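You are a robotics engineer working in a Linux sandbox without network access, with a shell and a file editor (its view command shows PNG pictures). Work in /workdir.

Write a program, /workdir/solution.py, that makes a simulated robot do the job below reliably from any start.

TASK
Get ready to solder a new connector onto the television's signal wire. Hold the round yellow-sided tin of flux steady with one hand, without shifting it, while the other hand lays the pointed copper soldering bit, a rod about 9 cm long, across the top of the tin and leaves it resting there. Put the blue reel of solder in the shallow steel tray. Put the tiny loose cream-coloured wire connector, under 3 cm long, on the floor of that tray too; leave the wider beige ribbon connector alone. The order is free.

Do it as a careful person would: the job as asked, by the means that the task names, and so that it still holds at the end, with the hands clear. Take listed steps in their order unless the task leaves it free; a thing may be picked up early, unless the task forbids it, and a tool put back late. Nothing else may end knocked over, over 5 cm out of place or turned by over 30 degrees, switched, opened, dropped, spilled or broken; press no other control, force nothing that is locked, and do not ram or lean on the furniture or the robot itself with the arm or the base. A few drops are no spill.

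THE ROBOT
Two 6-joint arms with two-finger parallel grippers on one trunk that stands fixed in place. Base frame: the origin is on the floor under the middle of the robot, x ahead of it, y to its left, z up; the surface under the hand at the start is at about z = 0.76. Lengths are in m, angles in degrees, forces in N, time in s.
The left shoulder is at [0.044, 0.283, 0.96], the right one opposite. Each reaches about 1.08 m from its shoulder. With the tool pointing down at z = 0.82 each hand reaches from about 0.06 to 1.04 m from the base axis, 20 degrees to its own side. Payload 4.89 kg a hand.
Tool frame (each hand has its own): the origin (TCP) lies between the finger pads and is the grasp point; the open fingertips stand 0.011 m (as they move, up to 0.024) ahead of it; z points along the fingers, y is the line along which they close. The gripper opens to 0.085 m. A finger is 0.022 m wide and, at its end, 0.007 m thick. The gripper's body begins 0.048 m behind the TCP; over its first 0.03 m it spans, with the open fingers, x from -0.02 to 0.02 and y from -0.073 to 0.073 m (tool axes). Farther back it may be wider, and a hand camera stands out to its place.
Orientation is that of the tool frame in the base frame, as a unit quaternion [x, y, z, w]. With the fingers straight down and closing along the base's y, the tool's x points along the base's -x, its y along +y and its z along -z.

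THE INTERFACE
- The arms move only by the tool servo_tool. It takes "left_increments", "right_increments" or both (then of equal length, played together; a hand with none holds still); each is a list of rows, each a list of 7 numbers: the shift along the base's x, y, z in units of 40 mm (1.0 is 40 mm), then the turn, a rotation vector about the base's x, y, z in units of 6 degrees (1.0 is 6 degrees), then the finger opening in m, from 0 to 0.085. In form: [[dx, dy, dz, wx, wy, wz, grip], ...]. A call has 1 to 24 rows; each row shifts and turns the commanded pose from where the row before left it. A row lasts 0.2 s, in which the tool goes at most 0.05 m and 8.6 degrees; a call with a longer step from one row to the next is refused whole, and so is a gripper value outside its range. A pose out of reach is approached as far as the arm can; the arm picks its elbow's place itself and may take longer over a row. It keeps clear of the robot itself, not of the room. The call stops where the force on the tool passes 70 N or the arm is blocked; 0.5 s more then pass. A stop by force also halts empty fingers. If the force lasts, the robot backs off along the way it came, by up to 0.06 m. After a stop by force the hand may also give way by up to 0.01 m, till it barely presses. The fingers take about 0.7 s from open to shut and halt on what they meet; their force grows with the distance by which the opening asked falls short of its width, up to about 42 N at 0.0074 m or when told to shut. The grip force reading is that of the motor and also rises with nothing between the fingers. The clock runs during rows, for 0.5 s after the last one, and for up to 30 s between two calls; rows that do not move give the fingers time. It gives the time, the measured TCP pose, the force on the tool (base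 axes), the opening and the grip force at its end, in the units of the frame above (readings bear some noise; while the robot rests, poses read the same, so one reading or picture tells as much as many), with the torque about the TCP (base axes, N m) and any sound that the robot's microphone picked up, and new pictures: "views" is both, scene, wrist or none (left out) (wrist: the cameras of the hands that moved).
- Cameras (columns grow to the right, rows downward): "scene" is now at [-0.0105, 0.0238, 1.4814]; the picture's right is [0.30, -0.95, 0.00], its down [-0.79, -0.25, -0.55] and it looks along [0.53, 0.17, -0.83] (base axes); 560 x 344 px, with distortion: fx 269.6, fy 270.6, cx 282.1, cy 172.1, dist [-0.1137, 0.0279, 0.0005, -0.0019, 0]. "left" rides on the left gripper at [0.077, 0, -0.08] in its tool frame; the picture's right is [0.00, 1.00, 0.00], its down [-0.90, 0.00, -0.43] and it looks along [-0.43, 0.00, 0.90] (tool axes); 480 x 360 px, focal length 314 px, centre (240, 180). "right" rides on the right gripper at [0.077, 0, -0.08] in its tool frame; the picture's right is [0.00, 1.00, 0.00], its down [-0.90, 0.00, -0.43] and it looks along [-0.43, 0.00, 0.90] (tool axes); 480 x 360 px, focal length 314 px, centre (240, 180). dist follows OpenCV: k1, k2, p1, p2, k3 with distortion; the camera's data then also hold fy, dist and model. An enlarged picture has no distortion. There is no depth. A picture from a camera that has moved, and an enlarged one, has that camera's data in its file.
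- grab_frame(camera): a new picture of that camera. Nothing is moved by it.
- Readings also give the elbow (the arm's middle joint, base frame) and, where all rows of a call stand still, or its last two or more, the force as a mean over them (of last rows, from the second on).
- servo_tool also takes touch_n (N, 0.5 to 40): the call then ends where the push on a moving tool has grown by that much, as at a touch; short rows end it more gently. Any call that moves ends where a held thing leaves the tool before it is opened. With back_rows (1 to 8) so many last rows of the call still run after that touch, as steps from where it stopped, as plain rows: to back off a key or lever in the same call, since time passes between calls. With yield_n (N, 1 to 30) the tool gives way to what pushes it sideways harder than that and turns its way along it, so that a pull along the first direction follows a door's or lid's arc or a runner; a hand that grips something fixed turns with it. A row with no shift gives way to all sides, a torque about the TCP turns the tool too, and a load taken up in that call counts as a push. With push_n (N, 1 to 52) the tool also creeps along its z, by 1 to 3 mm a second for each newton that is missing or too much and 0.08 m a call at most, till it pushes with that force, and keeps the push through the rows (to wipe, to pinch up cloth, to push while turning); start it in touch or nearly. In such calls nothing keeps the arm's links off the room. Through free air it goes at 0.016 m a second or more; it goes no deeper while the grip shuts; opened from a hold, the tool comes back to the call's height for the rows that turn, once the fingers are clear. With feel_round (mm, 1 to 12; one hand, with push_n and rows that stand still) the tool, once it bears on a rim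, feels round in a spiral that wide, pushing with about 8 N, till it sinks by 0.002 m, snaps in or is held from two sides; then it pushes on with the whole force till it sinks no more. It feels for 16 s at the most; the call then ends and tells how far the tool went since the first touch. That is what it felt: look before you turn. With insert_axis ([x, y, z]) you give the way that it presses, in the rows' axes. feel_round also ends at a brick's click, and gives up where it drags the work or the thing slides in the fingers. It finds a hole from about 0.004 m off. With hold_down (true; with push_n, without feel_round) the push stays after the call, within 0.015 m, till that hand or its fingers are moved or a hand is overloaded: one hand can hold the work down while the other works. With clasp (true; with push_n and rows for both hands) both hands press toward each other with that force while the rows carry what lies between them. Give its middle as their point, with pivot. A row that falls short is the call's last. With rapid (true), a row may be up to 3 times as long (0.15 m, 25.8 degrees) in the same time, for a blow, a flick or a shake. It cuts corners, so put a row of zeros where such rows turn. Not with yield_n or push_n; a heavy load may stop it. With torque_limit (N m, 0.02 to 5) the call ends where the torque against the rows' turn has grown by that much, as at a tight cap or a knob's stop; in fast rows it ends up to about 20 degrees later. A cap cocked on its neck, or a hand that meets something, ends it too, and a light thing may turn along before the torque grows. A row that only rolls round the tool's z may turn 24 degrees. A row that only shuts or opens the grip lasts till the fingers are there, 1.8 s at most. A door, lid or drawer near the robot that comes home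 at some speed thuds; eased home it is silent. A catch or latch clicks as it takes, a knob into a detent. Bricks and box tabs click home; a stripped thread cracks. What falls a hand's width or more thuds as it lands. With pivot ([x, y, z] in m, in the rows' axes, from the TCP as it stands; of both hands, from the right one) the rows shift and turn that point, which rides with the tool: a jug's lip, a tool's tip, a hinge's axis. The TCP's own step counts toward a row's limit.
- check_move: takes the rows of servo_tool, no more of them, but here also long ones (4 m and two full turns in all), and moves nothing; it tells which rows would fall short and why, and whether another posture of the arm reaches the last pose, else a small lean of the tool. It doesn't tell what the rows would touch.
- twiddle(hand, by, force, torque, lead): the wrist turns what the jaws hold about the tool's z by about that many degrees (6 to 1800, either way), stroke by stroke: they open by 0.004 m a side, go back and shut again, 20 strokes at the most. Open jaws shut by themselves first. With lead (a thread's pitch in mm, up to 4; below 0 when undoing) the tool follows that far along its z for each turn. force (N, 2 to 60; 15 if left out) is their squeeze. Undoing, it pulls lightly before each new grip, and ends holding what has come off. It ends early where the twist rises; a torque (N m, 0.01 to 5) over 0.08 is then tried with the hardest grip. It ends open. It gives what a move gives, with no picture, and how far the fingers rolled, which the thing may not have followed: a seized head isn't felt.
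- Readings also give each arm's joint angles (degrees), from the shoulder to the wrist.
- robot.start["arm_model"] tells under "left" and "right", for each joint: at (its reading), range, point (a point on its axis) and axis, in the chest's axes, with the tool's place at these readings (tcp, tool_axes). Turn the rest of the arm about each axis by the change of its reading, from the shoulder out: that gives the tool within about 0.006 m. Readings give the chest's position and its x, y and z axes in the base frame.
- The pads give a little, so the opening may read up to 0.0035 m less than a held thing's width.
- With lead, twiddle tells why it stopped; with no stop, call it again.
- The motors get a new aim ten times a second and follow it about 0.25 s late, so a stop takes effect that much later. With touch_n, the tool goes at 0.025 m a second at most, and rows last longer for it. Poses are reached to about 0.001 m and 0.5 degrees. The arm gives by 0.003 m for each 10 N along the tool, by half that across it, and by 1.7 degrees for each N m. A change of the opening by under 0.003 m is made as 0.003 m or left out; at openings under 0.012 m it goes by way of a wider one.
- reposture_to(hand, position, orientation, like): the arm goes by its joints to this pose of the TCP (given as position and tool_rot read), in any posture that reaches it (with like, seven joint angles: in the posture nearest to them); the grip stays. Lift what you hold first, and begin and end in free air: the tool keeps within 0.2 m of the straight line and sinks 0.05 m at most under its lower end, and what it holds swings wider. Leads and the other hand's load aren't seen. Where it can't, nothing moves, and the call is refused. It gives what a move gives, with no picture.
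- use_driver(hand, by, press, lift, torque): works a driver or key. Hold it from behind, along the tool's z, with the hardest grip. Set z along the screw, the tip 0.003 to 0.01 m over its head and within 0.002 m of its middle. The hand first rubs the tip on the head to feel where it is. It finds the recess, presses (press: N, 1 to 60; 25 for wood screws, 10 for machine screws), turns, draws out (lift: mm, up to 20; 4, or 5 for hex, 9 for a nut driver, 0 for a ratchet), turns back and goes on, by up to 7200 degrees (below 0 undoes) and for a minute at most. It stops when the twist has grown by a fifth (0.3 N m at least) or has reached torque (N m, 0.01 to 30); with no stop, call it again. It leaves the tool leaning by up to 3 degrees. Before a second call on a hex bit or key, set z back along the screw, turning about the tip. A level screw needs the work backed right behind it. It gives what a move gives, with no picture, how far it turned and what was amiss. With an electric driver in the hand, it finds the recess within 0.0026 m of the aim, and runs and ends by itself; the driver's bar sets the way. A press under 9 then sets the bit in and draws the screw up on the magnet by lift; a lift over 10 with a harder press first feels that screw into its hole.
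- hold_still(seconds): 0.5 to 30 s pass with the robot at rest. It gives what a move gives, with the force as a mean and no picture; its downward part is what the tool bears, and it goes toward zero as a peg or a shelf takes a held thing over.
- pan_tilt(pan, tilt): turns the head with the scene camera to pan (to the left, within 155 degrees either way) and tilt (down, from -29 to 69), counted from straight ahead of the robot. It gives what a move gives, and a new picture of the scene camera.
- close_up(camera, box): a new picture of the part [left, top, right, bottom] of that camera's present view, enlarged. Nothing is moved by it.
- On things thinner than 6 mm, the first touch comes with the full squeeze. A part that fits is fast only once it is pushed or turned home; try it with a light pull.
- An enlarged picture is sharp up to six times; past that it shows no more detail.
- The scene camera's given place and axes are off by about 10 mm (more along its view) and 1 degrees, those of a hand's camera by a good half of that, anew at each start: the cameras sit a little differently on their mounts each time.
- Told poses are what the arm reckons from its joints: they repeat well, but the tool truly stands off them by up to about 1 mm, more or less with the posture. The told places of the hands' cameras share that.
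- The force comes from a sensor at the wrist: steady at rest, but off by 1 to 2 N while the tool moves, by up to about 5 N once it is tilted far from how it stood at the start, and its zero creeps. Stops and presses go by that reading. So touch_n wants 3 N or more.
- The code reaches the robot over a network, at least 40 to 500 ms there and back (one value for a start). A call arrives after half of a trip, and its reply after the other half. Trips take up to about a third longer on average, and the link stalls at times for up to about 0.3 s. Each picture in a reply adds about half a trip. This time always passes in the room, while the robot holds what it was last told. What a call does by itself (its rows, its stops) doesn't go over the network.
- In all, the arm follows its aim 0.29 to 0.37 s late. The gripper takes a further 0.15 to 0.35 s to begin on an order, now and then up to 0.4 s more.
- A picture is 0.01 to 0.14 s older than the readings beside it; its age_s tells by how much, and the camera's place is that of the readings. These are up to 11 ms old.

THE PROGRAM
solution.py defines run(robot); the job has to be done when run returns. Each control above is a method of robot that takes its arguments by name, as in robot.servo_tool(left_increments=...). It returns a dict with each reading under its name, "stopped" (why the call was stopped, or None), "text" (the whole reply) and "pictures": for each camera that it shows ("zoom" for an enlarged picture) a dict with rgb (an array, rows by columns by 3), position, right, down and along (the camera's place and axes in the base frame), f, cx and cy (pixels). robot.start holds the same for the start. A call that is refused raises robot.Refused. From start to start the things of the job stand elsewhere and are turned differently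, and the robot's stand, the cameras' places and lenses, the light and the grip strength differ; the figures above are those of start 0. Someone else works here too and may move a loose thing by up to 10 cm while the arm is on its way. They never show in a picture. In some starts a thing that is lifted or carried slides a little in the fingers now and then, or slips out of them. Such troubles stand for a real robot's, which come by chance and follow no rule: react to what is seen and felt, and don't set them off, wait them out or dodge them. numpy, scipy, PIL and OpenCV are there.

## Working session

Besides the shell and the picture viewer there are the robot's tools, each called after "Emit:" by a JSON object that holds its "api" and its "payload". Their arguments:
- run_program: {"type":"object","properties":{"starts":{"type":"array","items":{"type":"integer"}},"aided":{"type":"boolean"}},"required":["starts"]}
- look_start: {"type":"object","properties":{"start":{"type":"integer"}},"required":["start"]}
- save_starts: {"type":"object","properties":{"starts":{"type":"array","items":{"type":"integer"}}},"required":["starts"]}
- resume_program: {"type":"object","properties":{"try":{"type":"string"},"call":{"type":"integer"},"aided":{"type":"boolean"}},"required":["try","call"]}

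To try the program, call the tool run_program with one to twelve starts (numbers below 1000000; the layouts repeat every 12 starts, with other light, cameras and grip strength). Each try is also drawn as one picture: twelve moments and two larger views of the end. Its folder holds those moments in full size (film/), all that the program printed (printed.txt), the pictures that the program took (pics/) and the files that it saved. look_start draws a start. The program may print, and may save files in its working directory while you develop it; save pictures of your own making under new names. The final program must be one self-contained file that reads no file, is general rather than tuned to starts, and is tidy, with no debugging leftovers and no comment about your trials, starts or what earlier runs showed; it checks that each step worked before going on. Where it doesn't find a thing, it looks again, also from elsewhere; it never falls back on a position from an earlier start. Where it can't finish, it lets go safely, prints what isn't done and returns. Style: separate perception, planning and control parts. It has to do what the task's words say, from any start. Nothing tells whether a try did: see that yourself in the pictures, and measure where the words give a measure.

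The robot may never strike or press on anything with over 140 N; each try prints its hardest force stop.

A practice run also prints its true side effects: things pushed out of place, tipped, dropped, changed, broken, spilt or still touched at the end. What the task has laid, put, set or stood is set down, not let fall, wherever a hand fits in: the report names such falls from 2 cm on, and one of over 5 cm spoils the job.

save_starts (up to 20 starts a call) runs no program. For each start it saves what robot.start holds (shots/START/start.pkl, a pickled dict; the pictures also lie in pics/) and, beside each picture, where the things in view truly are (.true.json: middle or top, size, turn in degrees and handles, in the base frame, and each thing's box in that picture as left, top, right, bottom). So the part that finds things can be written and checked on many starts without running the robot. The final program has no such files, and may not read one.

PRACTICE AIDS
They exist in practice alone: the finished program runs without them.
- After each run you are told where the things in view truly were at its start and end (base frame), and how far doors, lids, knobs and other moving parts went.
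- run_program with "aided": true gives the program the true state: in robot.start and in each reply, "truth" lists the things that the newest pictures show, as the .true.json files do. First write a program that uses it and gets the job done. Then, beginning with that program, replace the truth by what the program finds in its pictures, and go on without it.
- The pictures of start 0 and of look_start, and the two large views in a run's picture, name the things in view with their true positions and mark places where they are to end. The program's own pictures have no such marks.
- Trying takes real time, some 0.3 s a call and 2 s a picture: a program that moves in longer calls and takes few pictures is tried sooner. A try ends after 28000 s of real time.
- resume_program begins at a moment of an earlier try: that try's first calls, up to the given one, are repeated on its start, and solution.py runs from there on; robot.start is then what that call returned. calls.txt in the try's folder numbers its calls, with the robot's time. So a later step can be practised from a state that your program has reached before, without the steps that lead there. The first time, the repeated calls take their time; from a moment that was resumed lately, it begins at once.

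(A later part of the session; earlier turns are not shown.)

Emit:
{"api": "run_program", "payload": {"starts": [30,31,32,33,34,35,36,37,38,39,40,41]}}

```text
start 30: the program ran to its end; ended at 215 s after 91 calls; force stops 0; side effects: none; picture: runs/019_start30/film.png
truly, at the start (base frame, m): flux tin middle [0.559, 0.038, 0.77], turned 67.0 degrees; copper soldering bit middle [0.46, 0.118, 0.765], turned -90.0 degrees; solder reel middle [0.72, -0.012, 0.773], turned -96.0 degrees; parts tray top [0.86, -0.22, 0.763], turned -95.0 degrees; cream wire connector middle [0.571, -0.041, 0.763], turned 150.0 degrees; neck board harness middle [0.566, 0.292, 0.874]; anode lead middle [0.683, 0.27, 0.897]; yoke harness middle [0.652, 0.317, 0.867]; TV main board middle [0.647, 0.244, 0.807], turned -57.0 degrees; ribbon connector middle [0.591, 0.129, 0.769], turned -13.0 degrees; pink high-voltage wire middle [0.597, 0.11, 0.766]; red slider middle [0.496, -0.245, 0.774], slid to -0.0 (shut 0.0, open 0.012); screw middle [0.521, -0.165, 0.762], turned -170.0 degrees; screw middle [0.52, -0.203, 0.762], turned 131.0 degrees; disc capacitor middle [0.501, -0.183, 0.762], turned -81.0 degrees; disc capacitor middle [0.506, -0.202, 0.762], turned -20.0 degrees
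truly, at the end (base frame, m): flux tin middle [0.559, 0.038, 0.77], turned 66.0 degrees; copper soldering bit middle [0.558, 0.038, 0.782], turned -91.0 degrees; solder reel middle [0.86, -0.224, 0.777], turned -94.0 degrees; parts tray top [0.861, -0.22, 0.763], turned -95.0 degrees; cream wire connector middle [0.847, -0.25, 0.767], turned -109.0 degrees; red slider middle [0.496, -0.245, 0.774], slid to -0.0 (shut 0.0, open 0.012); disc capacitor middle [0.562, -0.234, 0.762], turned -70.0 degrees; disc capacitor middle [0.545, -0.223, 0.762], turned -150.0 degrees; screw middle [0.556, -0.195, 0.762], turned 100.0 degrees; black jumper wire middle [0.542, -0.228, 0.761]; disc capacitor middle [0.529, -0.229, 0.762], turned 157.0 degrees; disc capacitor middle [0.528, -0.215, 0.762], turned 180.0 degrees; tester switch middle [0.687, -0.185, 0.795], turned to -10.0 degrees (shut -10.0, open 10.0); screw middle [0.52, -0.203, 0.762], turned 131.0 degrees; screw middle [0.589, -0.176, 0.762], turned 130.0 degrees; slide switch middle [0.498, -0.246, 0.765], turned -4.0 degrees
truly, parts that move: red slider slides from 0 (shut) to 12 (open) mm: -0 at the start, -0 to -0 on the way, -0 at the end; tester switch turns from -10 (shut) to 10 (open) degrees: -10 at the start, -10 to -10 on the way, -10 at the end; black test button slides from 0 (shut) to 1 (open) mm: -0 at the start, -0 to -0 on the way, -0 at the end; sprung battery contact slides from 0 (shut) to 4 (open) mm: -0 at the start, -0 to -0 on the way, -0 at the end; bench drawer slides from 0 (shut) to 330 (open) mm: 216 at the start, 216 to 216 on the way, 216 at the end

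start 31: the program ran to its end; ended at 193 s after 91 calls; force stops 0; side effects: none; picture: runs/019_start31/film.png
truly, at the start (base frame, m): flux tin middle [0.53, 0.11, 0.77], turned 53.0 degrees; copper soldering bit middle [0.51, 0.218, 0.765], turned -90.0 degrees; solder reel middle [0.757, 0.076, 0.773], turned 2.0 degrees; parts tray top [0.91, -0.12, 0.763], turned -95.0 degrees; cream wire connector middle [0.622, 0.093, 0.763], turned -173.0 degrees; red slider middle [0.546, -0.145, 0.774], slid to -0.0 (shut 0.0, open 0.012); neck board harness middle [0.616, 0.392, 0.874]; near socket switch middle [0.481, -0.234, 0.798], turned to -10.0 degrees (shut -10.0, open 10.0); middle socket switch middle [0.517, -0.255, 0.798], turned to -10.0 degrees (shut -10.0, open 10.0); orange iron plug middle [0.466, -0.26, 0.808], turned -30.0 degrees; slide switch middle [0.548, -0.146, 0.765], turned -4.0 degrees; silver capacitor middle [0.511, -0.171, 0.767], turned -60.0 degrees; black plug adapter middle [0.499, -0.286, 0.812], turned -30.0 degrees; soldering iron middle [0.55, -0.229, 0.773], turned -33.0 degrees; long screw middle [0.511, -0.152, 0.762], turned -61.0 degrees; screw middle [0.554, -0.177, 0.762], turned 150.0 degrees
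truly, at the end (base frame, m): flux tin middle [0.53, 0.11, 0.769], turned 53.0 degrees; copper soldering bit middle [0.531, 0.11, 0.782], turned -91.0 degrees; solder reel middle [0.907, -0.124, 0.777], turned -94.0 degrees; parts tray top [0.91, -0.12, 0.763], turned -95.0 degrees; cream wire connector middle [0.895, -0.15, 0.767], turned -110.0 degrees; black plug adapter middle [0.499, -0.286, 0.812], turned -30.0 degrees; orange iron plug middle [0.466, -0.26, 0.808], turned -30.0 degrees; middle socket switch middle [0.517, -0.255, 0.798], turned to -10.0 degrees (shut -10.0, open 10.0); far socket switch middle [0.555, -0.277, 0.798], turned to -10.0 degrees (shut -10.0, open 10.0); near socket switch middle [0.481, -0.234, 0.798], turned to -10.0 degrees (shut -10.0, open 10.0); soldering iron middle [0.55, -0.229, 0.773], turned -33.0 degrees; extension board middle [0.507, -0.272, 0.778], turned -30.0 degrees; heat sink middle [0.616, -0.226, 0.775], turned -40.0 degrees; red slider middle [0.546, -0.145, 0.774], slid to -0.0 (shut 0.0, open 0.012); screw middle [0.554, -0.177, 0.762], turned 150.0 degrees; silver capacitor middle [0.511, -0.171, 0.767], turned -60.0 degrees
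truly, parts that move: red slider slides from 0 (shut) to 12 (open) mm: -0 at the start, -0 to -0 on the way, -0 at the end; near socket switch turns from -10 (shut) to 10 (open) degrees: -10 at the start, -10 to -10 on the way, -10 at the end; middle socket switch turns from -10 (shut) to 10 (open) degrees: -10 at the start, -10 to -10 on the way, -10 at the end; far socket switch turns from -10 (shut) to 10 (open) degrees: -10 at the start, -10 to -10 on the way, -10 at the end; tester switch turns from -10 (shut) to 10 (open) degrees: -10 at the start, -10 to -10 on the way, -10 at the end; black test button slides from 0 (shut) to 1 (open) mm: -0 at the start, -0 to -0 on the way, -0 at the end; sprung battery contact slides from 0 (shut) to 4 (open) mm: -0 at the start, -0 to -0 on the way, -0 at the end; bench drawer slides from 0 (shut) to 330 (open) mm: 216 at the start, 216 to 216 on the way, 216 at the end

start 32: the program ran to its end; ended at 180 s after 91 calls; force stops 0; side effects: none; picture: runs/019_start32/film.png
truly, at the start (base frame, m): flux tin middle [0.529, 0.061, 0.77], turned -86.0 degrees; copper soldering bit middle [0.51, 0.168, 0.765], turned -90.0 degrees; solder reel middle [0.711, 0.029, 0.773], turned -130.0 degrees; parts tray top [0.91, -0.17, 0.763], turned -95.0 degrees; cream wire connector middle [0.607, 0.111, 0.763], turned -106.0 degrees; neck board harness middle [0.616, 0.342, 0.874]; anode lead middle [0.733, 0.32, 0.897]; TV main board middle [0.697, 0.294, 0.807], turned -57.0 degrees; ribbon connector middle [0.641, 0.179, 0.769], turned -13.0 degrees; pink high-voltage wire middle [0.647, 0.16, 0.766]; white signal wire middle [0.612, 0.089, 0.765]; far socket switch middle [0.555, -0.327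, 0.798], turned to -10.0 degrees (shut -10.0, open 10.0); black plug adapter middle [0.499, -0.336, 0.812], turned -30.0 degrees; heat sink middle [0.616, -0.276, 0.775], turned -40.0 degrees; middle socket switch middle [0.517, -0.305, 0.798], turned to -10.0 degrees (shut -10.0, open 10.0); opened television middle [0.694, 0.408, 0.926], turned -57.0 degrees
truly, at the end (base frame, m): flux tin middle [0.529, 0.061, 0.77], turned -85.0 degrees; copper soldering bit middle [0.53, 0.059, 0.782], turned -89.0 degrees; solder reel middle [0.907, -0.173, 0.777], turned -77.0 degrees; parts tray top [0.91, -0.17, 0.763], turned -95.0 degrees; cream wire connector middle [0.896, -0.2, 0.767], turned -110.0 degrees; black plug adapter middle [0.499, -0.336, 0.812], turned -30.0 degrees; middle socket switch middle [0.517, -0.305, 0.798], turned to -10.0 degrees (shut -10.0, open 10.0); orange iron plug middle [0.466, -0.31, 0.808], turned -30.0 degrees; near socket switch middle [0.481, -0.284, 0.798], turned to -10.0 degrees (shut -10.0, open 10.0); far socket switch middle [0.555, -0.327, 0.798], turned to -10.0 degrees (shut -10.0, open 10.0); red slider middle [0.546, -0.195, 0.774], slid to -0.0 (shut 0.0, open 0.012); soldering iron middle [0.55, -0.279, 0.773], turned -33.0 degrees; slide switch middle [0.548, -0.196, 0.765], turned -4.0 degrees; silver capacitor middle [0.511, -0.221, 0.767], turned -60.0 degrees; screw middle [0.554, -0.227, 0.762], turned 150.0 degrees; heat sink middle [0.616, -0.276, 0.775], turned -40.0 degrees
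truly, parts that move: far socket switch turns from -10 (shut) to 10 (open) degrees: -10 at the start, -10 to -10 on the way, -10 at the end; middle socket switch turns from -10 (shut) to 10 (open) degrees: -10 at the start, -10 to -10 on the way, -10 at the end; near socket switch turns from -10 (shut) to 10 (open) degrees: -10 at the start, -10 to -10 on the way, -10 at the end; red slider slides from 0 (shut) to 12 (open) mm: -0 at the start, -0 to -0 on the way, -0 at the end; number 3 key slides from 0 (shut) to 1 (open) mm: -0 at the start, -0 to -0 on the way, -0 at the end; tester switch turns from -10 (shut) to 10 (open) degrees: -10 at the start, -10 to -10 on the way, -10 at the end; black test button slides from 0 (shut) to 1 (open) mm: -0 at the start, -0 to -0 on the way, -0 at the end; sprung battery contact slides from 0 (shut) to 4 (open) mm: -0 at the start, -0 to -0 on the way, -0 at the end

start 33: the program ran to its end; ended at 209 s after 91 calls; force stops 0; side effects: none; picture: runs/019_start33/film.png
truly, at the start (base frame, m): flux tin middle [0.49, 0.062, 0.769], turned 160.0 degrees; copper soldering bit middle [0.46, 0.168, 0.765], turned -90.0 degrees; solder reel middle [0.671, 0.032, 0.773], turned -138.0 degrees; parts tray top [0.86, -0.17, 0.763], turned -95.0 degrees; cream wire connector middle [0.582, -0.016, 0.763], turned -97.0 degrees; anode lead middle [0.683, 0.32, 0.897]; neck board harness middle [0.566, 0.342, 0.874]; yoke harness middle [0.652, 0.367, 0.867]; TV main board middle [0.647, 0.294, 0.807], turned -57.0 degrees; iron rest middle [0.73, -0.285, 0.782], turned -2.0 degrees; opened television middle [0.644, 0.408, 0.926], turned -57.0 degrees; heat sink middle [0.566, -0.276, 0.775],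 turned -40.0 degrees; ribbon connector middle [0.591, 0.179, 0.769], turned -13.0 degrees; AV line tester middle [0.7, -0.17, 0.777], turned -86.0 degrees; tester switch middle [0.687, -0.135, 0.795], turned to -10.0 degrees (shut -10.0, open 10.0); pink high-voltage wire middle [0.597, 0.16, 0.766]
truly, at the end (base frame, m): flux tin middle [0.49, 0.063, 0.769], turned 159.0 degrees; copper soldering bit middle [0.49, 0.061, 0.781], turned -89.0 degrees; solder reel middle [0.871, -0.147, 0.777], turned -94.0 degrees; parts tray top [0.86, -0.17, 0.763], turned -95.0 degrees; cream wire connector middle [0.844, -0.2, 0.767], turned -110.0 degrees; far socket switch middle [0.505, -0.327, 0.798], turned to -10.0 degrees (shut -10.0, open 10.0); middle socket switch middle [0.467, -0.305, 0.798], turned to -10.0 degrees (shut -10.0, open 10.0); heat sink middle [0.566, -0.276, 0.775], turned -40.0 degrees; red slider middle [0.496, -0.195, 0.774], slid to -0.0 (shut 0.0, open 0.012); black plug adapter middle [0.449, -0.336, 0.812], turned -30.0 degrees; screw middle [0.535, -0.227, 0.762], turned -140.0 degrees; disc capacitor middle [0.562, -0.184, 0.762], turned -70.0 degrees; disc capacitor middle [0.545, -0.173, 0.762], turned -150.0 degrees; slide switch middle [0.498, -0.196, 0.765], turned -4.0 degrees; black jumper wire middle [0.542, -0.178, 0.761]; disc capacitor middle [0.529, -0.179, 0.762], turned 157.0 degrees
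truly, parts that move: tester switch turns from -10 (shut) to 10 (open) degrees: -10 at the start, -10 to -10 on the way, -10 at the end; middle socket switch turns from -10 (shut) to 10 (open) degrees: -10 at the start, -10 to -10 on the way, -10 at the end; near socket switch turns from -10 (shut) to 10 (open) degrees: -10 at the start, -10 to -10 on the way, -10 at the end; red slider slides from 0 (shut) to 12 (open) mm: -0 at the start, -0 to -0 on the way, -0 at the end; black test button slides from 0 (shut) to 1 (open) mm: -0 at the start, -0 to -0 on the way, -0 at the end; sprung battery contact slides from 0 (shut) to 4 (open) mm: -0 at the start, -0 to -0 on the way, -0 at the end; bench drawer slides from 0 (shut) to 330 (open) mm: 216 at the start, 216 to 216 on the way, 216 at the end; far socket switch turns from -10 (shut) to 10 (open) degrees: -10 at the start, -10 to -10 on the way, -10 at the end

start 34: the program ran to its end; ended at 182 s after 91 calls; force stops 0; side effects: none; picture: runs/019_start34/film.png
truly, at the start (base frame, m): flux tin middle [0.522, 0.129, 0.769], turned -22.0 degrees; copper soldering bit middle [0.46, 0.218, 0.765], turned -90.0 degrees; solder reel middle [0.664, 0.062, 0.773], turned -166.0 degrees; parts tray top [0.86, -0.12, 0.763], turned -95.0 degrees; cream wire connector middle [0.595, 0.089, 0.763], turned -6.0 degrees; anode lead middle [0.683, 0.37, 0.897]; neck board harness middle [0.566, 0.392, 0.874]; yoke harness middle [0.652, 0.417, 0.867]; middle socket switch middle [0.467, -0.255, 0.798], turned to -10.0 degrees (shut -10.0, open 10.0); black plug adapter middle [0.449, -0.286, 0.812], turned -30.0 degrees; far socket switch middle [0.505, -0.277, 0.798], turned to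 -10.0 degrees (shut -10.0, open 10.0); opened television middle [0.644, 0.458, 0.926], turned -57.0 degrees; red slider middle [0.496, -0.145, 0.774], slid to -0.0 (shut 0.0, open 0.012); near socket switch middle [0.431, -0.234, 0.798], turned to -10.0 degrees (shut -10.0, open 10.0); orange iron plug middle [0.416, -0.26, 0.808], turned -30.0 degrees; heat sink middle [0.566, -0.226, 0.775], turned -40.0 degrees
truly, at the end (base frame, m): flux tin middle [0.521, 0.126, 0.769], turned -21.0 degrees; copper soldering bit middle [0.519, 0.117, 0.781], turned -85.0 degrees; solder reel middle [0.856, -0.116, 0.777], turned 86.0 degrees; parts tray top [0.86, -0.12, 0.763], turned -95.0 degrees; cream wire connector middle [0.872, -0.089, 0.767], turned 70.0 degrees; far socket switch middle [0.505, -0.277, 0.798], turned to -10.0 degrees (shut -10.0, open 10.0); black plug adapter middle [0.449, -0.286, 0.812], turned -30.0 degrees; middle socket switch middle [0.467, -0.255, 0.798], turned to -10.0 degrees (shut -10.0, open 10.0); heat sink middle [0.566, -0.226, 0.775], turned -40.0 degrees; orange iron plug middle [0.416, -0.26, 0.808], turned -30.0 degrees; near socket switch middle [0.431, -0.234, 0.798], turned to -10.0 degrees (shut -10.0, open 10.0); screw middle [0.535, -0.177, 0.762], turned -140.0 degrees; soldering iron middle [0.5, -0.229, 0.773], turned -33.0 degrees; red slider middle [0.496, -0.145, 0.774], slid to -0.0 (shut 0.0, open 0.012); screw middle [0.504, -0.177, 0.762], turned 150.0 degrees; extension board middle [0.457, -0.272, 0.778], turned -30.0 degrees
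truly, parts that move: middle socket switch turns from -10 (shut) to 10 (open) degrees: -10 at the start, -10 to -10 on the way, -10 at the end; far socket switch turns from -10 (shut) to 10 (open) degrees: -10 at the start, -10 to -10 on the way, -10 at the end; red slider slides from 0 (shut) to 12 (open) mm: -0 at the start, -0 to -0 on the way, -0 at the end; near socket switch turns from -10 (shut) to 10 (open) degrees: -10 at the start, -10 to -10 on the way, -10 at the end; tester switch turns from -10 (shut) to 10 (open) degrees: -10 at the start, -10 to -10 on the way, -10 at the end; black test button slides from 0 (shut) to 1 (open) mm: -0 at the start, -0 to -0 on the way, -0 at the end; sprung battery contact slides from 0 (shut) to 4 (open) mm: -0 at the start, -0 to -0 on the way, -0 at the end; bench drawer slides from 0 (shut) to 330 (open) mm: 216 at the start, 216 to 216 on the way, 216 at the end

start 35: the program ran to its end; ended at 192 s after 91 calls; force stops 0; side effects: none; picture: runs/019_start35/film.png
truly, at the start (base frame, m): flux tin middle [0.504, 0.058, 0.768], turned -90.0 degrees; copper soldering bit middle [0.46, 0.168, 0.765], turned -90.0 degrees; solder reel middle [0.691, 0.008, 0.773], turned 160.0 degrees; parts tray top [0.86, -0.17, 0.763], turned -95.0 degrees; cream wire connector middle [0.441, 0.061, 0.763], turned -100.0 degrees; neck board harness middle [0.566, 0.342, 0.874]; anode lead middle [0.683, 0.32, 0.897]; yoke harness middle [0.652, 0.367, 0.867]; tester switch middle [0.687, -0.135, 0.795], turned to -10.0 degrees (shut -10.0, open 10.0); ribbon connector middle [0.591, 0.179, 0.769], turned -13.0 degrees; disc capacitor middle [0.562, -0.184, 0.762], turned -70.0 degrees;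 pink high-voltage wire middle [0.597, 0.16, 0.766]; screw middle [0.556, -0.145, 0.762], turned 100.0 degrees; disc capacitor middle [0.545, -0.173, 0.762], turned -150.0 degrees; red slider middle [0.496, -0.195, 0.774], slid to -0.0 (shut 0.0, open 0.012); screw middle [0.589, -0.126, 0.762], turned 130.0 degrees
truly, at the end (base frame, m): flux tin middle [0.505, 0.059, 0.768], turned -90.0 degrees; copper soldering bit middle [0.504, 0.057, 0.781], turned -89.0 degrees; solder reel middle [0.863, -0.171, 0.777], turned 100.0 degrees; parts tray top [0.86, -0.17, 0.763], turned -95.0 degrees; cream wire connector middle [0.874, -0.144, 0.767], turned -110.0 degrees; far socket switch middle [0.505, -0.327, 0.798], turned to -10.0 degrees (shut -10.0, open 10.0); heat sink middle [0.566, -0.276, 0.775], turned -40.0 degrees; middle socket switch middle [0.467, -0.305, 0.798], turned to -10.0 degrees (shut -10.0, open 10.0); red slider middle [0.496, -0.195, 0.774], slid to -0.0 (shut 0.0, open 0.012); black plug adapter middle [0.449, -0.336, 0.812], turned -30.0 degrees; disc capacitor middle [0.562, -0.184, 0.762], turned -70.0 degrees; disc capacitor middle [0.545, -0.173, 0.762], turned -150.0 degrees; black jumper wire middle [0.542, -0.178, 0.761]; slide switch middle [0.498, -0.196, 0.765], turned -4.0 degrees; disc capacitor middle [0.529, -0.179, 0.762], turned 157.0 degrees; screw middle [0.504, -0.227, 0.762], turned 150.0 degrees
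truly, parts that move: tester switch turns from -10 (shut) to 10 (open) degrees: -10 at the start, -10 to -10 on the way, -10 at the end; red slider slides from 0 (shut) to 12 (open) mm: -0 at the start, -0 to -0 on the way, -0 at the end; far socket switch turns from -10 (shut) to 10 (open) degrees: -10 at the start, -10 to -10 on the way, -10 at the end; middle socket switch turns from -10 (shut) to 10 (open) degrees: -10 at the start, -10 to -10 on the way, -10 at the end; black test button slides from 0 (shut) to 1 (open) mm: -0 at the start, -0 to -0 on the way, -0 at the end; sprung battery contact slides from 0 (shut) to 4 (open) mm: -0 at the start, -0 to -0 on the way, -0 at the end; bench drawer slides from 0 (shut) to 330 (open) mm: 216 at the start, 216 to 216 on the way, 216 at the end

start 36: the program ran to its end; ended at 600 s after 290 calls; force stops 0; side effects: parts tray was pushed out of place; picture: runs/019_start36/film.png
truly, at the start (base frame, m): flux tin middle [0.483, 0.061, 0.769], turned -108.0 degrees; copper soldering bit middle [0.46, 0.168, 0.765], turned -90.0 degrees; solder reel middle [0.69, 0.036, 0.773], turned 171.0 degrees; parts tray top [0.86, -0.17, 0.763], turned -95.0 degrees; neck board harness middle [0.566, 0.342, 0.874]; anode lead middle [0.683, 0.32, 0.897]; yoke harness middle [0.652, 0.367, 0.867]; opened television middle [0.644, 0.408, 0.926], turned -57.0 degrees; TV main board middle [0.647, 0.294, 0.807], turned -57.0 degrees; heat sink middle [0.566, -0.276, 0.775], turned -40.0 degrees; red speaker wire middle [0.544, 0.487, 0.781]; black plug adapter middle [0.449, -0.336, 0.812], turned -30.0 degrees; middle socket switch middle [0.467, -0.305, 0.798], turned to -10.0 degrees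 (shut -10.0, open 10.0); screw middle [0.535, -0.227, 0.762], turned -140.0 degrees; inner mains lead middle [0.659, 0.515, 0.775]; tester switch middle [0.687, -0.135, 0.795], turned to -10.0 degrees (shut -10.0, open 10.0)
truly, at the end (base frame, m): flux tin middle [0.483, 0.06, 0.769], turned -108.0 degrees; copper soldering bit middle [0.484, 0.059, 0.782], turned -89.0 degrees; solder reel middle [0.922, -0.209, 0.777], turned 79.0 degrees; parts tray top [0.917, -0.209, 0.763], turned -115.0 degrees; cream wire connector middle [0.94, -0.19, 0.768], turned -115.0 degrees; far socket switch middle [0.505, -0.327, 0.798], turned to -10.0 degrees (shut -10.0, open 10.0); heat sink middle [0.566, -0.276, 0.775], turned -40.0 degrees; middle socket switch middle [0.467, -0.305, 0.798], turned to -10.0 degrees (shut -10.0, open 10.0); red slider middle [0.496, -0.195, 0.774], slid to -0.0 (shut 0.0, open 0.012); black plug adapter middle [0.449, -0.336, 0.812], turned -30.0 degrees; screw middle [0.535, -0.227, 0.762], turned -140.0 degrees; disc capacitor middle [0.562, -0.184, 0.762], turned -70.0 degrees; disc capacitor middle [0.545, -0.173, 0.762], turned -150.0 degrees; black jumper wire middle [0.542, -0.178, 0.761]; slide switch middle [0.498, -0.196, 0.765], turned -4.0 degrees; disc capacitor middle [0.529, -0.179, 0.762], turned 157.0 degrees
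truly, parts that move: middle socket switch turns from -10 (shut) to 10 (open) degrees: -10 at the start, -10 to -10 on the way, -10 at the end; tester switch turns from -10 (shut) to 10 (open) degrees: -10 at the start, -10 to -10 on the way, -10 at the end; near socket switch turns from -10 (shut) to 10 (open) degrees: -10 at the start, -10 to -10 on the way, -10 at the end; red slider slides from 0 (shut) to 12 (open) mm: -0 at the start, -0 to -0 on the way, -0 at the end; black test button slides from 0 (shut) to 1 (open) mm: -0 at the start, -0 to -0 on the way, -0 at the end; sprung battery contact slides from 0 (shut) to 4 (open) mm: -0 at the start, -0 to -0 on the way, -0 at the end; bench drawer slides from 0 (shut) to 330 (open) mm: 216 at the start, 216 to 216 on the way, 216 at the end; number 3 key slides from 0 (shut) to 1 (open) mm: -0 at the start, -0 to -0 on the way, -0 at the end

start 37: the program ran to its end; ended at 167 s after 91 calls; force stops 0; side effects: none; picture: runs/019_start37/film.png
truly, at the start (base frame, m): flux tin middle [0.487, 0.11, 0.769], turned -144.0 degrees; copper soldering bit middle [0.46, 0.218, 0.765], turned -90.0 degrees; solder reel middle [0.704, 0.063, 0.773], turned -100.0 degrees; parts tray top [0.86, -0.12, 0.763], turned -95.0 degrees; cream wire connector middle [0.416, 0.116, 0.763], turned 44.0 degrees; neck board harness middle [0.566, 0.392, 0.874]; red slider middle [0.496, -0.145, 0.774], slid to -0.0 (shut 0.0, open 0.012); middle socket switch middle [0.467, -0.255, 0.798], turned to -10.0 degrees (shut -10.0, open 10.0); slide switch middle [0.498, -0.146, 0.765], turned -4.0 degrees; screw middle [0.535, -0.177, 0.762], turned -140.0 degrees; far socket switch middle [0.505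, -0.277, 0.798], turned to -10.0 degrees (shut -10.0, open 10.0); disc capacitor middle [0.529, -0.129, 0.762], turned 157.0 degrees; disc capacitor middle [0.562, -0.134, 0.762], turned -70.0 degrees; disc capacitor middle [0.545, -0.123, 0.762], turned -150.0 degrees; black jumper wire middle [0.542, -0.128, 0.761]; black plug adapter middle [0.449, -0.286, 0.812], turned -30.0 degrees
truly, at the end (base frame, m): flux tin middle [0.489, 0.11, 0.769], turned -144.0 degrees; copper soldering bit middle [0.492, 0.109, 0.782], turned -90.0 degrees; solder reel middle [0.858, -0.123, 0.777], turned -92.0 degrees; parts tray top [0.86, -0.12, 0.763], turned -95.0 degrees; cream wire connector middle [0.846, -0.15, 0.767], turned 70.0 degrees; far socket switch middle [0.505, -0.277, 0.798], turned to -10.0 degrees (shut -10.0, open 10.0); black plug adapter middle [0.449, -0.286, 0.812], turned -30.0 degrees; middle socket switch middle [0.467, -0.255, 0.798], turned to -10.0 degrees (shut -10.0, open 10.0); heat sink middle [0.566, -0.226, 0.775], turned -40.0 degrees; orange iron plug middle [0.416, -0.26, 0.808], turned -30.0 degrees; near socket switch middle [0.431, -0.234, 0.798], turned to -10.0 degrees (shut -10.0, open 10.0); soldering iron middle [0.5, -0.229, 0.773], turned -33.0 degrees; screw middle [0.535, -0.177, 0.762], turned -140.0 degrees; red slider middle [0.496, -0.145, 0.774], slid to -0.0 (shut 0.0, open 0.012); screw middle [0.504, -0.177, 0.762], turned 150.0 degrees; extension board middle [0.457, -0.272, 0.778], turned -30.0 degrees
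truly, parts that move: red slider slides from 0 (shut) to 12 (open) mm: -0 at the start, -0 to -0 on the way, -0 at the end; middle socket switch turns from -10 (shut) to 10 (open) degrees: -10 at the start, -10 to -10 on the way, -10 at the end; far socket switch turns from -10 (shut) to 10 (open) degrees: -10 at the start, -10 to -10 on the way, -10 at the end; near socket switch turns from -10 (shut) to 10 (open) degrees: -10 at the start, -10 to -10 on the way, -10 at the end; tester switch turns from -10 (shut) to 10 (open) degrees: -10 at the start, -10 to -10 on the way, -10 at the end; black test button slides from 0 (shut) to 1 (open) mm: -0 at the start, -0 to -0 on the way, -0 at the end; sprung battery contact slides from 0 (shut) to 4 (open) mm: -0 at the start, -0 to -0 on the way, -0 at the end; bench drawer slides from 0 (shut) to 330 (open) mm: 216 at the start, 216 to 216 on the way, 216 at the end

start 38: the program ran to its end; ended at 179 s after 91 calls; force stops 0; side effects: none; picture: runs/019_start38/film.png
truly, at the start (base frame, m): flux tin middle [0.481, 0.026, 0.77], turned -14.0 degrees; copper soldering bit middle [0.46, 0.118, 0.765], turned -90.0 degrees; solder reel middle [0.673, -0.029, 0.773], turned 104.0 degrees; parts tray top [0.86, -0.22, 0.763], turned -95.0 degrees; cream wire connector middle [0.596, -0.006, 0.763], turned 90.0 degrees; neck board harness middle [0.566, 0.292, 0.874]; anode lead middle [0.683, 0.27, 0.897]; yoke harness middle [0.652, 0.317, 0.867]; iron rest middle [0.73, -0.335, 0.782], turned -2.0 degrees; AV line tester middle [0.7, -0.22, 0.777], turned -86.0 degrees; tester switch middle [0.687, -0.185, 0.795], turned to -10.0 degrees (shut -10.0, open 10.0); TV main board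 middle [0.647, 0.244, 0.807], turned -57.0 degrees; heat sink middle [0.566, -0.326, 0.775], turned -40.0 degrees; opened television middle [0.644, 0.358, 0.926], turned -57.0 degrees; ribbon connector middle [0.591, 0.129, 0.769], turned -13.0 degrees; pink high-voltage wire middle [0.597, 0.11, 0.766]
truly, at the end (base frame, m): flux tin middle [0.479, 0.026, 0.77], turned -14.0 degrees; copper soldering bit middle [0.477, 0.026, 0.783], turned -90.0 degrees; solder reel middle [0.86, -0.217, 0.777], turned 80.0 degrees; parts tray top [0.86, -0.22, 0.763], turned -95.0 degrees; cream wire connector middle [0.873, -0.192, 0.767], turned 71.0 degrees; red slider middle [0.496, -0.245, 0.774], slid to -0.0 (shut 0.0, open 0.012); disc capacitor middle [0.562, -0.234, 0.762], turned -70.0 degrees; disc capacitor middle [0.545, -0.223, 0.762], turned -150.0 degrees; screw middle [0.556, -0.195, 0.762], turned 100.0 degrees; black jumper wire middle [0.542, -0.228, 0.761]; disc capacitor middle [0.529, -0.229, 0.762], turned 157.0 degrees; disc capacitor middle [0.528, -0.215, 0.762], turned 180.0 degrees; tester switch middle [0.687, -0.185, 0.795], turned to -10.0 degrees (shut -10.0, open 10.0); screw middle [0.52, -0.203, 0.762], turned 131.0 degrees; screw middle [0.589, -0.176, 0.762], turned 130.0 degrees; slide switch middle [0.498, -0.246, 0.765], turned -4.0 degrees
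truly, parts that move: tester switch turns from -10 (shut) to 10 (open) degrees: -10 at the start, -10 to -10 on the way, -10 at the end; red slider slides from 0 (shut) to 12 (open) mm: -0 at the start, -0 to -0 on the way, -0 at the end; remote battery spring slides from 0 (shut) to 4 (open) mm: 1.3 at the start, 1.3 to 1.3 on the way, 1.3 at the end; black test button slides from 0 (shut) to 1 (open) mm: -0 at the start, -0 to -0 on the way, -0 at the end; sprung battery contact slides from 0 (shut) to 4 (open) mm: -0 at the start, -0 to -0 on the way, -0 at the end; bench drawer slides from 0 (shut) to 330 (open) mm: 216 at the start, 216 to 216 on the way, 216 at the end

start 39: the program ran to its end; ended at 168 s after 91 calls; force stops 0; side effects: none; picture: runs/019_start39/film.png
truly, at the start (base frame, m): flux tin middle [0.483, 0.061, 0.769], turned 31.0 degrees; copper soldering bit middle [0.46, 0.168, 0.765], turned -90.0 degrees; solder reel middle [0.703, 0.029, 0.773], turned 90.0 degrees; parts tray top [0.86, -0.17, 0.763], turned -95.0 degrees; cream wire connector middle [0.413, 0.094, 0.763], turned -117.0 degrees; anode lead middle [0.683, 0.32, 0.897]; neck board harness middle [0.566, 0.342, 0.874]; yoke harness middle [0.652, 0.367, 0.867]; opened television middle [0.644, 0.408, 0.926], turned -57.0 degrees; iron rest middle [0.73, -0.285, 0.782], turned -2.0 degrees; AV line tester middle [0.7, -0.17, 0.777], turned -86.0 degrees; tester switch middle [0.687, -0.135, 0.795], turned to -10.0 degrees (shut -10.0, open 10.0); heat sink middle [0.566, -0.276, 0.775], turned -40.0 degrees; TV main board middle [0.647, 0.294, 0.807], turned -57.0 degrees; black jumper wire middle [0.542, -0.178, 0.761]; screw middle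 [0.589, -0.126, 0.762], turned 130.0 degrees
truly, at the end (base frame, m): flux tin middle [0.483, 0.061, 0.769], turned 31.0 degrees; copper soldering bit middle [0.483, 0.06, 0.782], turned -89.0 degrees; solder reel middle [0.86, -0.169, 0.777], turned 85.0 degrees; parts tray top [0.86, -0.17, 0.763], turned -95.0 degrees; cream wire connector middle [0.876, -0.142, 0.767], turned -125.0 degrees; far socket switch middle [0.505, -0.327, 0.798], turned to -10.0 degrees (shut -10.0, open 10.0); heat sink middle [0.566, -0.276, 0.775], turned -40.0 degrees; middle socket switch middle [0.467, -0.305, 0.798], turned to -10.0 degrees (shut -10.0, open 10.0); red slider middle [0.496, -0.195, 0.774], slid to -0.0 (shut 0.0, open 0.012); black plug adapter middle [0.449, -0.336, 0.812], turned -30.0 degrees; screw middle [0.535, -0.227, 0.762], turned -140.0 degrees; disc capacitor middle [0.562, -0.184, 0.762], turned -70.0 degrees; disc capacitor middle [0.545, -0.173, 0.762], turned -150.0 degrees; black jumper wire middle [0.542, -0.178, 0.761]; slide switch middle [0.498, -0.196, 0.765], turned -4.0 degrees; disc capacitor middle [0.529, -0.179, 0.762], turned 157.0 degrees
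truly, parts that move: tester switch turns from -10 (shut) to 10 (open) degrees: -10 at the start, -10 to -10 on the way, -10 at the end; red slider slides from 0 (shut) to 12 (open) mm: -0 at the start, -0 to -0 on the way, -0 at the end; black test button slides from 0 (shut) to 1 (open) mm: -0 at the start, -0 to -0 on the way, -0 at the end; sprung battery contact slides from 0 (shut) to 4 (open) mm: -0 at the start, -0 to -0 on the way, -0 at the end; bench drawer slides from 0 (shut) to 330 (open) mm: 216 at the start, 216 to 216 on the way, 216 at the end; red power key slides from 0 (shut) to 1 (open) mm: -0 at the start, -0 to -0 on the way, -0 at the end; number 3 key slides from 0 (shut) to 1 (open) mm: -0 at the start, -0 to -0 on the way, -0 at the end; number 6 key slides from 0 (shut) to 1 (open) mm: -0 at the start, -0 to -0 on the way, -0 at the end

start 40: the program ran to its end; ended at 189 s after 91 calls; force stops 0; side effects: none; picture: runs/019_start40/film.png
truly, at the start (base frame, m): flux tin middle [0.504, 0.084, 0.769], turned 97.0 degrees; copper soldering bit middle [0.51, 0.168, 0.765], turned -90.0 degrees; solder reel middle [0.729, 0.024, 0.773], turned -154.0 degrees; parts tray top [0.91, -0.17, 0.763], turned -95.0 degrees; cream wire connector middle [0.579, 0.011, 0.763], turned -110.0 degrees; neck board harness middle [0.616, 0.342, 0.874]; anode lead middle [0.733, 0.32, 0.897]; yoke harness middle [0.702, 0.367, 0.867]; black plug adapter middle [0.499, -0.336, 0.812], turned -30.0 degrees; far socket switch middle [0.555, -0.327, 0.798], turned to -10.0 degrees (shut -10.0, open 10.0); middle socket switch middle [0.517, -0.305, 0.798], turned to -10.0 degrees (shut -10.0, open 10.0); orange iron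 plug middle [0.466, -0.31, 0.808], turned -30.0 degrees; TV main board middle [0.697, 0.294, 0.807], turned -57.0 degrees; near socket switch middle [0.481, -0.284, 0.798], turned to -10.0 degrees (shut -10.0, open 10.0); heat sink middle [0.616, -0.276, 0.775], turned -40.0 degrees; soldering iron middle [0.55, -0.279, 0.773], turned -33.0 degrees
truly, at the end (base frame, m): flux tin middle [0.505, 0.084, 0.769], turned 97.0 degrees; copper soldering bit middle [0.502, 0.085, 0.781], turned -91.0 degrees; solder reel middle [0.909, -0.167, 0.777], turned 98.0 degrees; parts tray top [0.91, -0.17, 0.763], turned -95.0 degrees; cream wire connector middle [0.923, -0.141, 0.767], turned -110.0 degrees; black plug adapter middle [0.499, -0.336, 0.812], turned -30.0 degrees; middle socket switch middle [0.517, -0.305, 0.798], turned to -10.0 degrees (shut -10.0, open 10.0); orange iron plug middle [0.466, -0.31, 0.808], turned -30.0 degrees; near socket switch middle [0.481, -0.284, 0.798], turned to -10.0 degrees (shut -10.0, open 10.0); far socket switch middle [0.555, -0.327, 0.798], turned to -10.0 degrees (shut -10.0, open 10.0); red slider middle [0.546, -0.195, 0.774], slid to -0.0 (shut 0.0, open 0.012); soldering iron middle [0.55, -0.279, 0.773], turned -33.0 degrees; slide switch middle [0.548, -0.196, 0.765], turned -4.0 degrees; silver capacitor middle [0.511, -0.221, 0.767], turned -60.0 degrees; screw middle [0.554, -0.227, 0.762], turned 150.0 degrees; heat sink middle [0.616, -0.276, 0.775], turned -40.0 degrees
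truly, parts that move: far socket switch turns from -10 (shut) to 10 (open) degrees: -10 at the start, -10 to -10 on the way, -10 at the end; middle socket switch turns from -10 (shut) to 10 (open) degrees: -10 at the start, -10 to -10 on the way, -10 at the end; near socket switch turns from -10 (shut) to 10 (open) degrees: -10 at the start, -10 to -10 on the way, -10 at the end; red slider slides from 0 (shut) to 12 (open) mm: -0 at the start, -0 to -0 on the way, -0 at the end; number 3 key slides from 0 (shut) to 1 (open) mm: -0 at the start, -0 to -0 on the way, -0 at the end; tester switch turns from -10 (shut) to 10 (open) degrees: -10 at the start, -10 to -10 on the way, -10 at the end; black test button slides from 0 (shut) to 1 (open) mm: -0 at the start, -0 to -0 on the way, -0 at the end; sprung battery contact slides from 0 (shut) to 4 (open) mm: -0 at the start, -0 to -0 on the way, -0 at the end

start 41: the program ran to its end; ended at 170 s after 91 calls; force stops 0; side effects: none; picture: runs/019_start41/film.png
truly, at the start (base frame, m): flux tin middle [0.534, 0.058, 0.769], turned -128.0 degrees; copper soldering bit middle [0.51, 0.168, 0.765], turned -90.0 degrees; solder reel middle [0.74, 0.034, 0.773], turned 176.0 degrees; parts tray top [0.91, -0.17, 0.763], turned -95.0 degrees; cream wire connector middle [0.649, 0.018, 0.763], turned -37.0 degrees; tester switch middle [0.737, -0.135, 0.795], turned to -10.0 degrees (shut -10.0, open 10.0); AV line tester middle [0.75, -0.17, 0.777], turned -86.0 degrees; anode lead middle [0.733, 0.32, 0.897]; neck board harness middle [0.616, 0.342, 0.874]; heat sink middle [0.616, -0.276, 0.775], turned -40.0 degrees; iron rest middle [0.78, -0.285, 0.782], turned -2.0 degrees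; disc capacitor middle [0.612, -0.184, 0.762], turned -70.0 degrees; screw middle [0.639, -0.126, 0.762], turned 130.0 degrees; black jumper wire middle [0.592, -0.178, 0.761]; yoke harness middle [0.702, 0.367, 0.867]; brass wool tip cleaner middle [0.71, -0.065, 0.773], turned -90.0 degrees
truly, at the end (base frame, m): flux tin middle [0.534, 0.058, 0.769], turned -128.0 degrees; copper soldering bit middle [0.534, 0.057, 0.782], turned -89.0 degrees; solder reel middle [0.91, -0.171, 0.777], turned 84.0 degrees; parts tray top [0.91, -0.17, 0.763], turned -95.0 degrees; cream wire connector middle [0.922, -0.143, 0.767], turned 41.0 degrees; black plug adapter middle [0.499, -0.336, 0.812], turned -30.0 degrees; middle socket switch middle [0.517, -0.305, 0.798], turned to -10.0 degrees (shut -10.0, open 10.0); orange iron plug middle [0.466, -0.31, 0.808], turned -30.0 degrees; near socket switch middle [0.481, -0.284, 0.798], turned to -10.0 degrees (shut -10.0, open 10.0); far socket switch middle [0.555, -0.327, 0.798], turned to -10.0 degrees (shut -10.0, open 10.0); red slider middle [0.546, -0.195, 0.774], slid to -0.0 (shut 0.0, open 0.012); soldering iron middle [0.55, -0.279, 0.773], turned -33.0 degrees; slide switch middle [0.548, -0.196, 0.765], turned -4.0 degrees; silver capacitor middle [0.511, -0.221, 0.767], turned -60.0 degrees; screw middle [0.554, -0.227, 0.762], turned 150.0 degrees; heat sink middle [0.616, -0.276, 0.775], turned -40.0 degrees
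truly, parts that move: tester switch turns from -10 (shut) to 10 (open) degrees: -10 at the start, -10 to -10 on the way, -10 at the end; red slider slides from 0 (shut) to 12 (open) mm: -0 at the start, -0 to -0 on the way, -0 at the end; number 3 key slides from 0 (shut) to 1 (open) mm: -0 at the start, -0 to -0 on the way, -0 at the end; black test button slides from 0 (shut) to 1 (open) mm: -0 at the start, -0 to -0 on the way, -0 at the end; sprung battery contact slides from 0 (shut) to 4 (open) mm: -0 at the start, -0 to -0 on the way, -0 at the end; bench drawer slides from 0 (shut) to 330 (open) mm: 216 at the start, 216 to 216 on the way, 216 at the end; middle socket switch turns from -10 (shut) to 10 (open) degrees: -10 at the start, -10 to -10 on the way, -10 at the end; near socket switch turns from -10 (shut) to 10 (open) degrees: -10 at the start, -10 to -10 on the way, -10 at the end
```

```bash
cd /workdir && cut -c1-190 runs/019_start36/log.txt; echo; tail -22 runs/019_start34/log.txt | cut -c1-160; cat runs/019_start36/printed.txt | head
```

```text
[  35.3]   suspect tray [ 0.8596 -0.1711  0.76  ] 85 0.67 13 ok
[  35.3]   suspect tin of flux [0.4829 0.0609 0.76  ] 0 0.57 13 ok
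[  35.3]   suspect reel of solder [0.7037 0.0335 0.76  ] 171 0.71 13 ok
[  35.3]   suspect cream connector [0.5017 0.1194 0.76  ] 0 0.44 13 ok
[  35.3]   suspect copper bit [0.4596 0.1677 0.76  ] -90 0.67 13 ok
[  35.3]   plan cost 0.11 put 0.15  yaw 52 -> -18 lean 0 opening 0.054 at [ 0.865 -0.184  0.763] 100
[  35.3]   carry rise 0.041 poses 21
[  68.9]   recheck reel of solder 13 [0.1 0.5 0. ] 0.0 0.72
[  70.3]   recheck reel of solder 14 [0.1 0.3 0. ] 0.0 0.74
[  76.0]   grip right 0.0 -> 0.0376 23.0
[  78.9] STOP call 37 stopped in row 12 (right hand): the held thing left the tool; the commanded pose is now the measured one
[  78.9] Setback: the held thing slipped out of the fingers.
[  82.0]   grip right 0.047 -> 0.0472 0.1
[ 120.9]   suspect tray [ 0.8594 -0.1713  0.76  ] 85 0.68 13 ok
[ 120.9]   suspect tin of flux [0.4825 0.0607 0.76  ] 0 0.59 13 ok
[ 120.9]   suspect reel of solder [ 0.7479 -0.0679  0.76  ] 0 0.71 13 -
[ 120.9]   suspect reel of solder [ 0.7353 -0.0667  0.784 ] 0 0.2 13 -
[ 138.0]   suspect reel of solder [ 0.7479 -0.0679  0.76  ] 161 0.72 3 ok
[ 138.0]   suspect cream connector [0.5015 0.1193 0.76  ] 0 0.43 13 ok
[ 138.0]   suspect copper bit [0.4595 0.1678 0.76  ] -90 0.68 13 ok
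[ 138.0]   plan cost 0.11 put 0.16  yaw 45 -> -31 lean 0 opening 0.054 at [ 0.858 -0.183  0.763] 85
[ 138.0]   carry rise 0.029 poses 13
[ 165.7]   recheck reel of solder 31 [0.3 0.1 0. ] 0.0 0.72
[ 167.1]   recheck reel of solder 32 [0.5 0.3 0. ] 0.0 0.72
[ 172.8]   grip right 0.0 -> 0.0376 22.2
[ 176.4]   recheck tray 33 [15.6 -3.6  0. ] 2.7 0.12
[ 176.4] Setback: the tray is not where it should be.
[ 184.3]   grip right 0.047 -> 0.0472 0.0
[ 222.8]   suspect tray [ 0.9167 -0.2099  0.76  ] 65 0.72 13 ok
[ 222.8]   suspect tin of flux [0.4827 0.0608 0.76  ] 0 0.58 13 ok
[ 222.8]   suspect reel of solder [ 0.745  -0.0678  0.76  ] 176 0.69 13 ok
[ 222.8]   suspect cream connector [0.5016 0.1193 0.76  ] 0 0.43 13 ok
[ 222.8]   suspect copper bit [0.4596 0.1675 0.76  ] -90 0.68 13 ok
[ 222.8]   plan cost 0.19 put 0.22  yaw 52 -> -44 lean 0 opening 0.054 at [ 0.917 -0.223  0.763] 80
[ 222.8]   carry rise 0.029 poses 16
[ 256.4]   recheck reel of solder 47 [0.2 0.3 0. ] 0.0 0.72
[ 257.8]   recheck reel of solder 48 [0.2 0.3 0. ] 0.0 0.73
[ 264.2]   grip right 0.0 -> 0.0388 22.6
[ 265.8] STOP call 128 stopped in row 5 (right hand): the held thing left the tool; the commanded pose is now the measured one
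[ 265.8] Setback: the held thing slipped out of the fingers.
[ 268.8]   grip right 0.047 -> 0.0476 0.0
[ 308.1]   suspect tray [ 0.9166 -0.2098  0.76  ] 65 0.72 13 ok
[ 308.1]   suspect tin of flux [0.4829 0.0606 0.76  ] 0 0.61 13 ok
[ 308.1]   suspect reel of solder [ 0.7479 -0.0672  0.76  ] 0 0.71 13 -
[ 308.1]   suspect reel of solder [ 0.7362 -0.0671  0.788 ] 0 0.22 13 -
[ 329.0]   suspect reel of solder [ 0.7477 -0.0673  0.76  ] 162 0.7 3 ok
[ 329.0]   suspect cream connector [0.5016 0.1192 0.76  ] 0 0.44 13 ok
[ 329.0]   suspect copper bit [0.4597 0.1677 0.76  ] -90 0.67 13 ok
[ 329.0]   plan cost 0.13 put 0.19  yaw 45 -> -37 lean 0 opening 0.054 at [ 0.917 -0.223  0.763] 80
[ 329.0]   carry rise 0.029 poses 16
[ 359.6]   recheck reel of solder 65 [0.3 0.2 0. ] 0.0 0.72
[ 361.0]   recheck reel of solder 66 [0.3 0.3 0. ] 0.0 0.73
[ 367.6]   grip right 0.0 -> 0.0372 22.1
[ 371.7]   recheck tray 67 [-0.4  0.4  0. ] 0.0 0.63
[ 375.9]   grip right 0.047 -> 0.0472 0.1
[ 375.9]   set down, above plan 0.0007
[ 380.0]   recheck reel of solder 68 [2.6 0.  0. ] 0.0 0.71
[ 380.0]   recheck tray 69 [-0.3  0.5  0. ] 0.0 0.69
[ 380.0]   plan cost 0.38 put 0.83  yaw 0 -> 50 lean 22 opening 0.022 at [ 0.94  -0.187  0.763] 410
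[ 380.0]   carry rise 0.041 poses 39
[ 387.9]   recheck cream connector 70 [-0.2  1.   0. ] 0.0 0.54
[ 389.4]   recheck cream connector 71 [-0.1  0.6  0. ] 0.0 0.55
[ 395.1]   grip right 0.004 -> 0.0088 16.0
[ 403.6] STOP call 192 stopped in row 12 (right hand): the held thing left the tool; the commanded pose is now the measured one
[ 403.6] Setback: the held thing slipped out of the fingers.
[ 406.6]   grip right 0.016 -> 0.0156 0.0
[ 446.4]   suspect tray [ 0.9166 -0.2099  0.76  ] 65 0.69 13 ok
[ 446.4]   suspect tin of flux [0.4829 0.0609 0.76  ] 0 0.58 13 ok
[ 446.4]   suspect reel of solder [ 0.9201 -0.2235  0.763 ] 81 0.68 13 ok
[ 446.4]   suspect cream connector [ 0.8803 -0.0366  0.76  ] 41 0.23 13 -
[ 446.4]   suspect cream connector [ 0.4195 -0.1136  0.76  ] 11 0.16 13 -
[ 446.4]   suspect cream connector [0.8912 0.0673 0.76  ] -4 0.14 13 -
[ 446.4]   suspect cream connector [0.6178 0.3608 0.76  ] 19 0.13 13 -
[ 446.4]   suspect cream connector [ 0.8477 -0.0164  0.772 ] 75 0.13 13 -
[ 446.4]   suspect cream connector [ 0.8488 -0.0308  0.768 ] 92 0.12 13 -
[ 446.4]   suspect cream connector [ 0.8441 -0.0432  0.776 ] 84 0.12 13 -
[ 446.4]   suspect cream connector [ 0.9068 -0.2169  0.763 ] 73 0.09 13 -
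[ 446.4]   suspect cream connector [ 0.8394 -0.027   0.78  ] 82 0.1 13 -
[ 446.4]   suspect cream connector [ 0.8329 -0.0428  0.792 ] 80 0.09 13 -
[ 446.4]   suspect cream connector [ 0.9362 -0.2056  0.763 ] 140 0.05 13 -
[ 446.4]   suspect cream connector [ 0.9245 -0.1541  0.796 ] 153 0.05 13 -
[ 446.4]   suspect cream connector [ 0.9143 -0.149   0.796 ] 153 0.04 13 -
[ 479.2]   suspect cream connector [ 0.8801 -0.0367  0.76  ] 39 0.26 3 -
[ 485.7]   suspect cream connector [ 0.4195 -0.114   0.76  ] 11 0.18 3 -
[ 492.7]   suspect cream connector [0.8932 0.0668 0.76  ] -4 0.16 3 -
[ 495.6]   suspect cream connector [0.6188 0.3608 0.76  ] 15 0.1 1 -
[ 495.6]   suspect cream connector [ 0.8808 -0.0364  0.76  ] 39 0.49 13 ok
[ 495.6]   suspect copper bit [0.4596 0.1676 0.76  ] -90 0.67 13 ok
[ 495.6]   plan cost 15.05 put 1.23  yaw 39 -> 65 lean 22 opening 0.017 at [ 0.94  -0.188  0.763] 65
[ 495.6]   carry rise 0.039 poses 13
[ 525.2]   recheck cream connector 95 [-0.5  0.2  0. ] 0.0 0.58
[ 526.7]   recheck cream connector 96 [0.1 0.7 0. ] 0.0 0.55
[ 532.5]   grip right 0.004 -> 0.0068 20.3
[ 536.2]   recheck tray 97 [ 0.2 -2.1  0. ] 0.0 0.7
[ 541.0]   grip right 0.016 -> 0.0164 0.1
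[ 541.0]   set down, above plan 0.0016
[ 547.1]   recheck cream connector 98 [ 0.7 -2.5  0. ] 0.0 0.46
[ 547.1]   recheck tray 99 [-0.1  0.8  0. ] 0.0 0.7
[ 547.1]   lay costs 0.05 0.05 0.05 yaws [-90, -90, 90]
[ 554.3]   recheck copper bit 100 [0.3 1.3 0. ] 0.0 0.71
[ 555.9]   recheck copper bit 101 [0.1 2.7 0. ] 0.0 0.71
[ 561.6]   grip left 0.0 -> 0.01 23.0
[ 566.5]   recheck tin of flux 102 [-0.  -0.3  0. ] 0.0 0.67
[ 568.0]   recheck tin of flux 103 [0.1 0.3 0. ] 0.0 0.67
[ 574.1]   grip right 0.05 -> 0.0552 13.2
[ 582.3]   grip left 0.0174 -> 0.0172 0.1
[ 582.3]   set down, above plan 0.0005
[ 586.8]   grip right 0.07 -> 0.0704 0.0
[ 595.8]   recheck copper bit 104 [1.  0.9 0. ] 0.9 0.58
[ 595.8]   recheck tin of flux 105 [ 0.6 -1.2  0. ] 0.0 0.49
[ 599.9] Done.
[ 599.9] END real 854 s, calls 290, pictures 106

[ 100.4]   recheck cream connector 18 [-0.2  0.   0. ] 0.0 0.57
[ 102.0]   recheck cream connector 19 [-0.2  0.   0. ] 0.0 0.56
[ 108.1]   grip right 0.004 -> 0.0088 27.5
[ 114.8]   recheck tray 20 [ 1.4 -2.3  0. ] -2.0 0.67
[ 119.7]   grip right 0.016 -> 0.0161 0.0
[ 119.7]   set down, above plan 0.0017
[ 125.8]   recheck cream connector 21 [-1.4  2.6  0. ] 0.0 0.45
[ 125.8]   recheck tray 22 [-0.3  0.4  0. ] 0.0 0.69
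[ 125.8]   lay costs 0.05 0.05 0.05 yaws [-90, -90, 90]
[ 132.9]   recheck copper bit 23 [0.2 1.3 0. ] 0.0 0.73
[ 134.7]   recheck copper bit 24 [-0.1  2.5  0. ] 0.0 0.72
[ 140.9]   grip left 0.0 -> 0.0099 37.5
[ 146.4]   recheck tin of flux 25 [ 1.4 -3.6  0. ] 0.0 0.6
[ 147.9]   recheck tin of flux 26 [ 1.8 -5.7  0. ] 0.0 0.56
[ 154.6]   grip right 0.05 -> 0.0543 14.8
[ 163.9]   grip left 0.0174 -> 0.0179 0.0
[ 163.9]   set down, above plan 0.0012
[ 168.4]   grip right 0.07 -> 0.0705 0.1
[ 177.6]   recheck copper bit 27 [ -1.4 -12.5   0. ] 3.6 0.5
[ 177.6]   recheck tin of flux 28 [ 0.2 -5.3  0. ] 0.0 0.44
[ 181.9] Done.
[ 181.9] END real 445 s, calls 91, pictures 29
```

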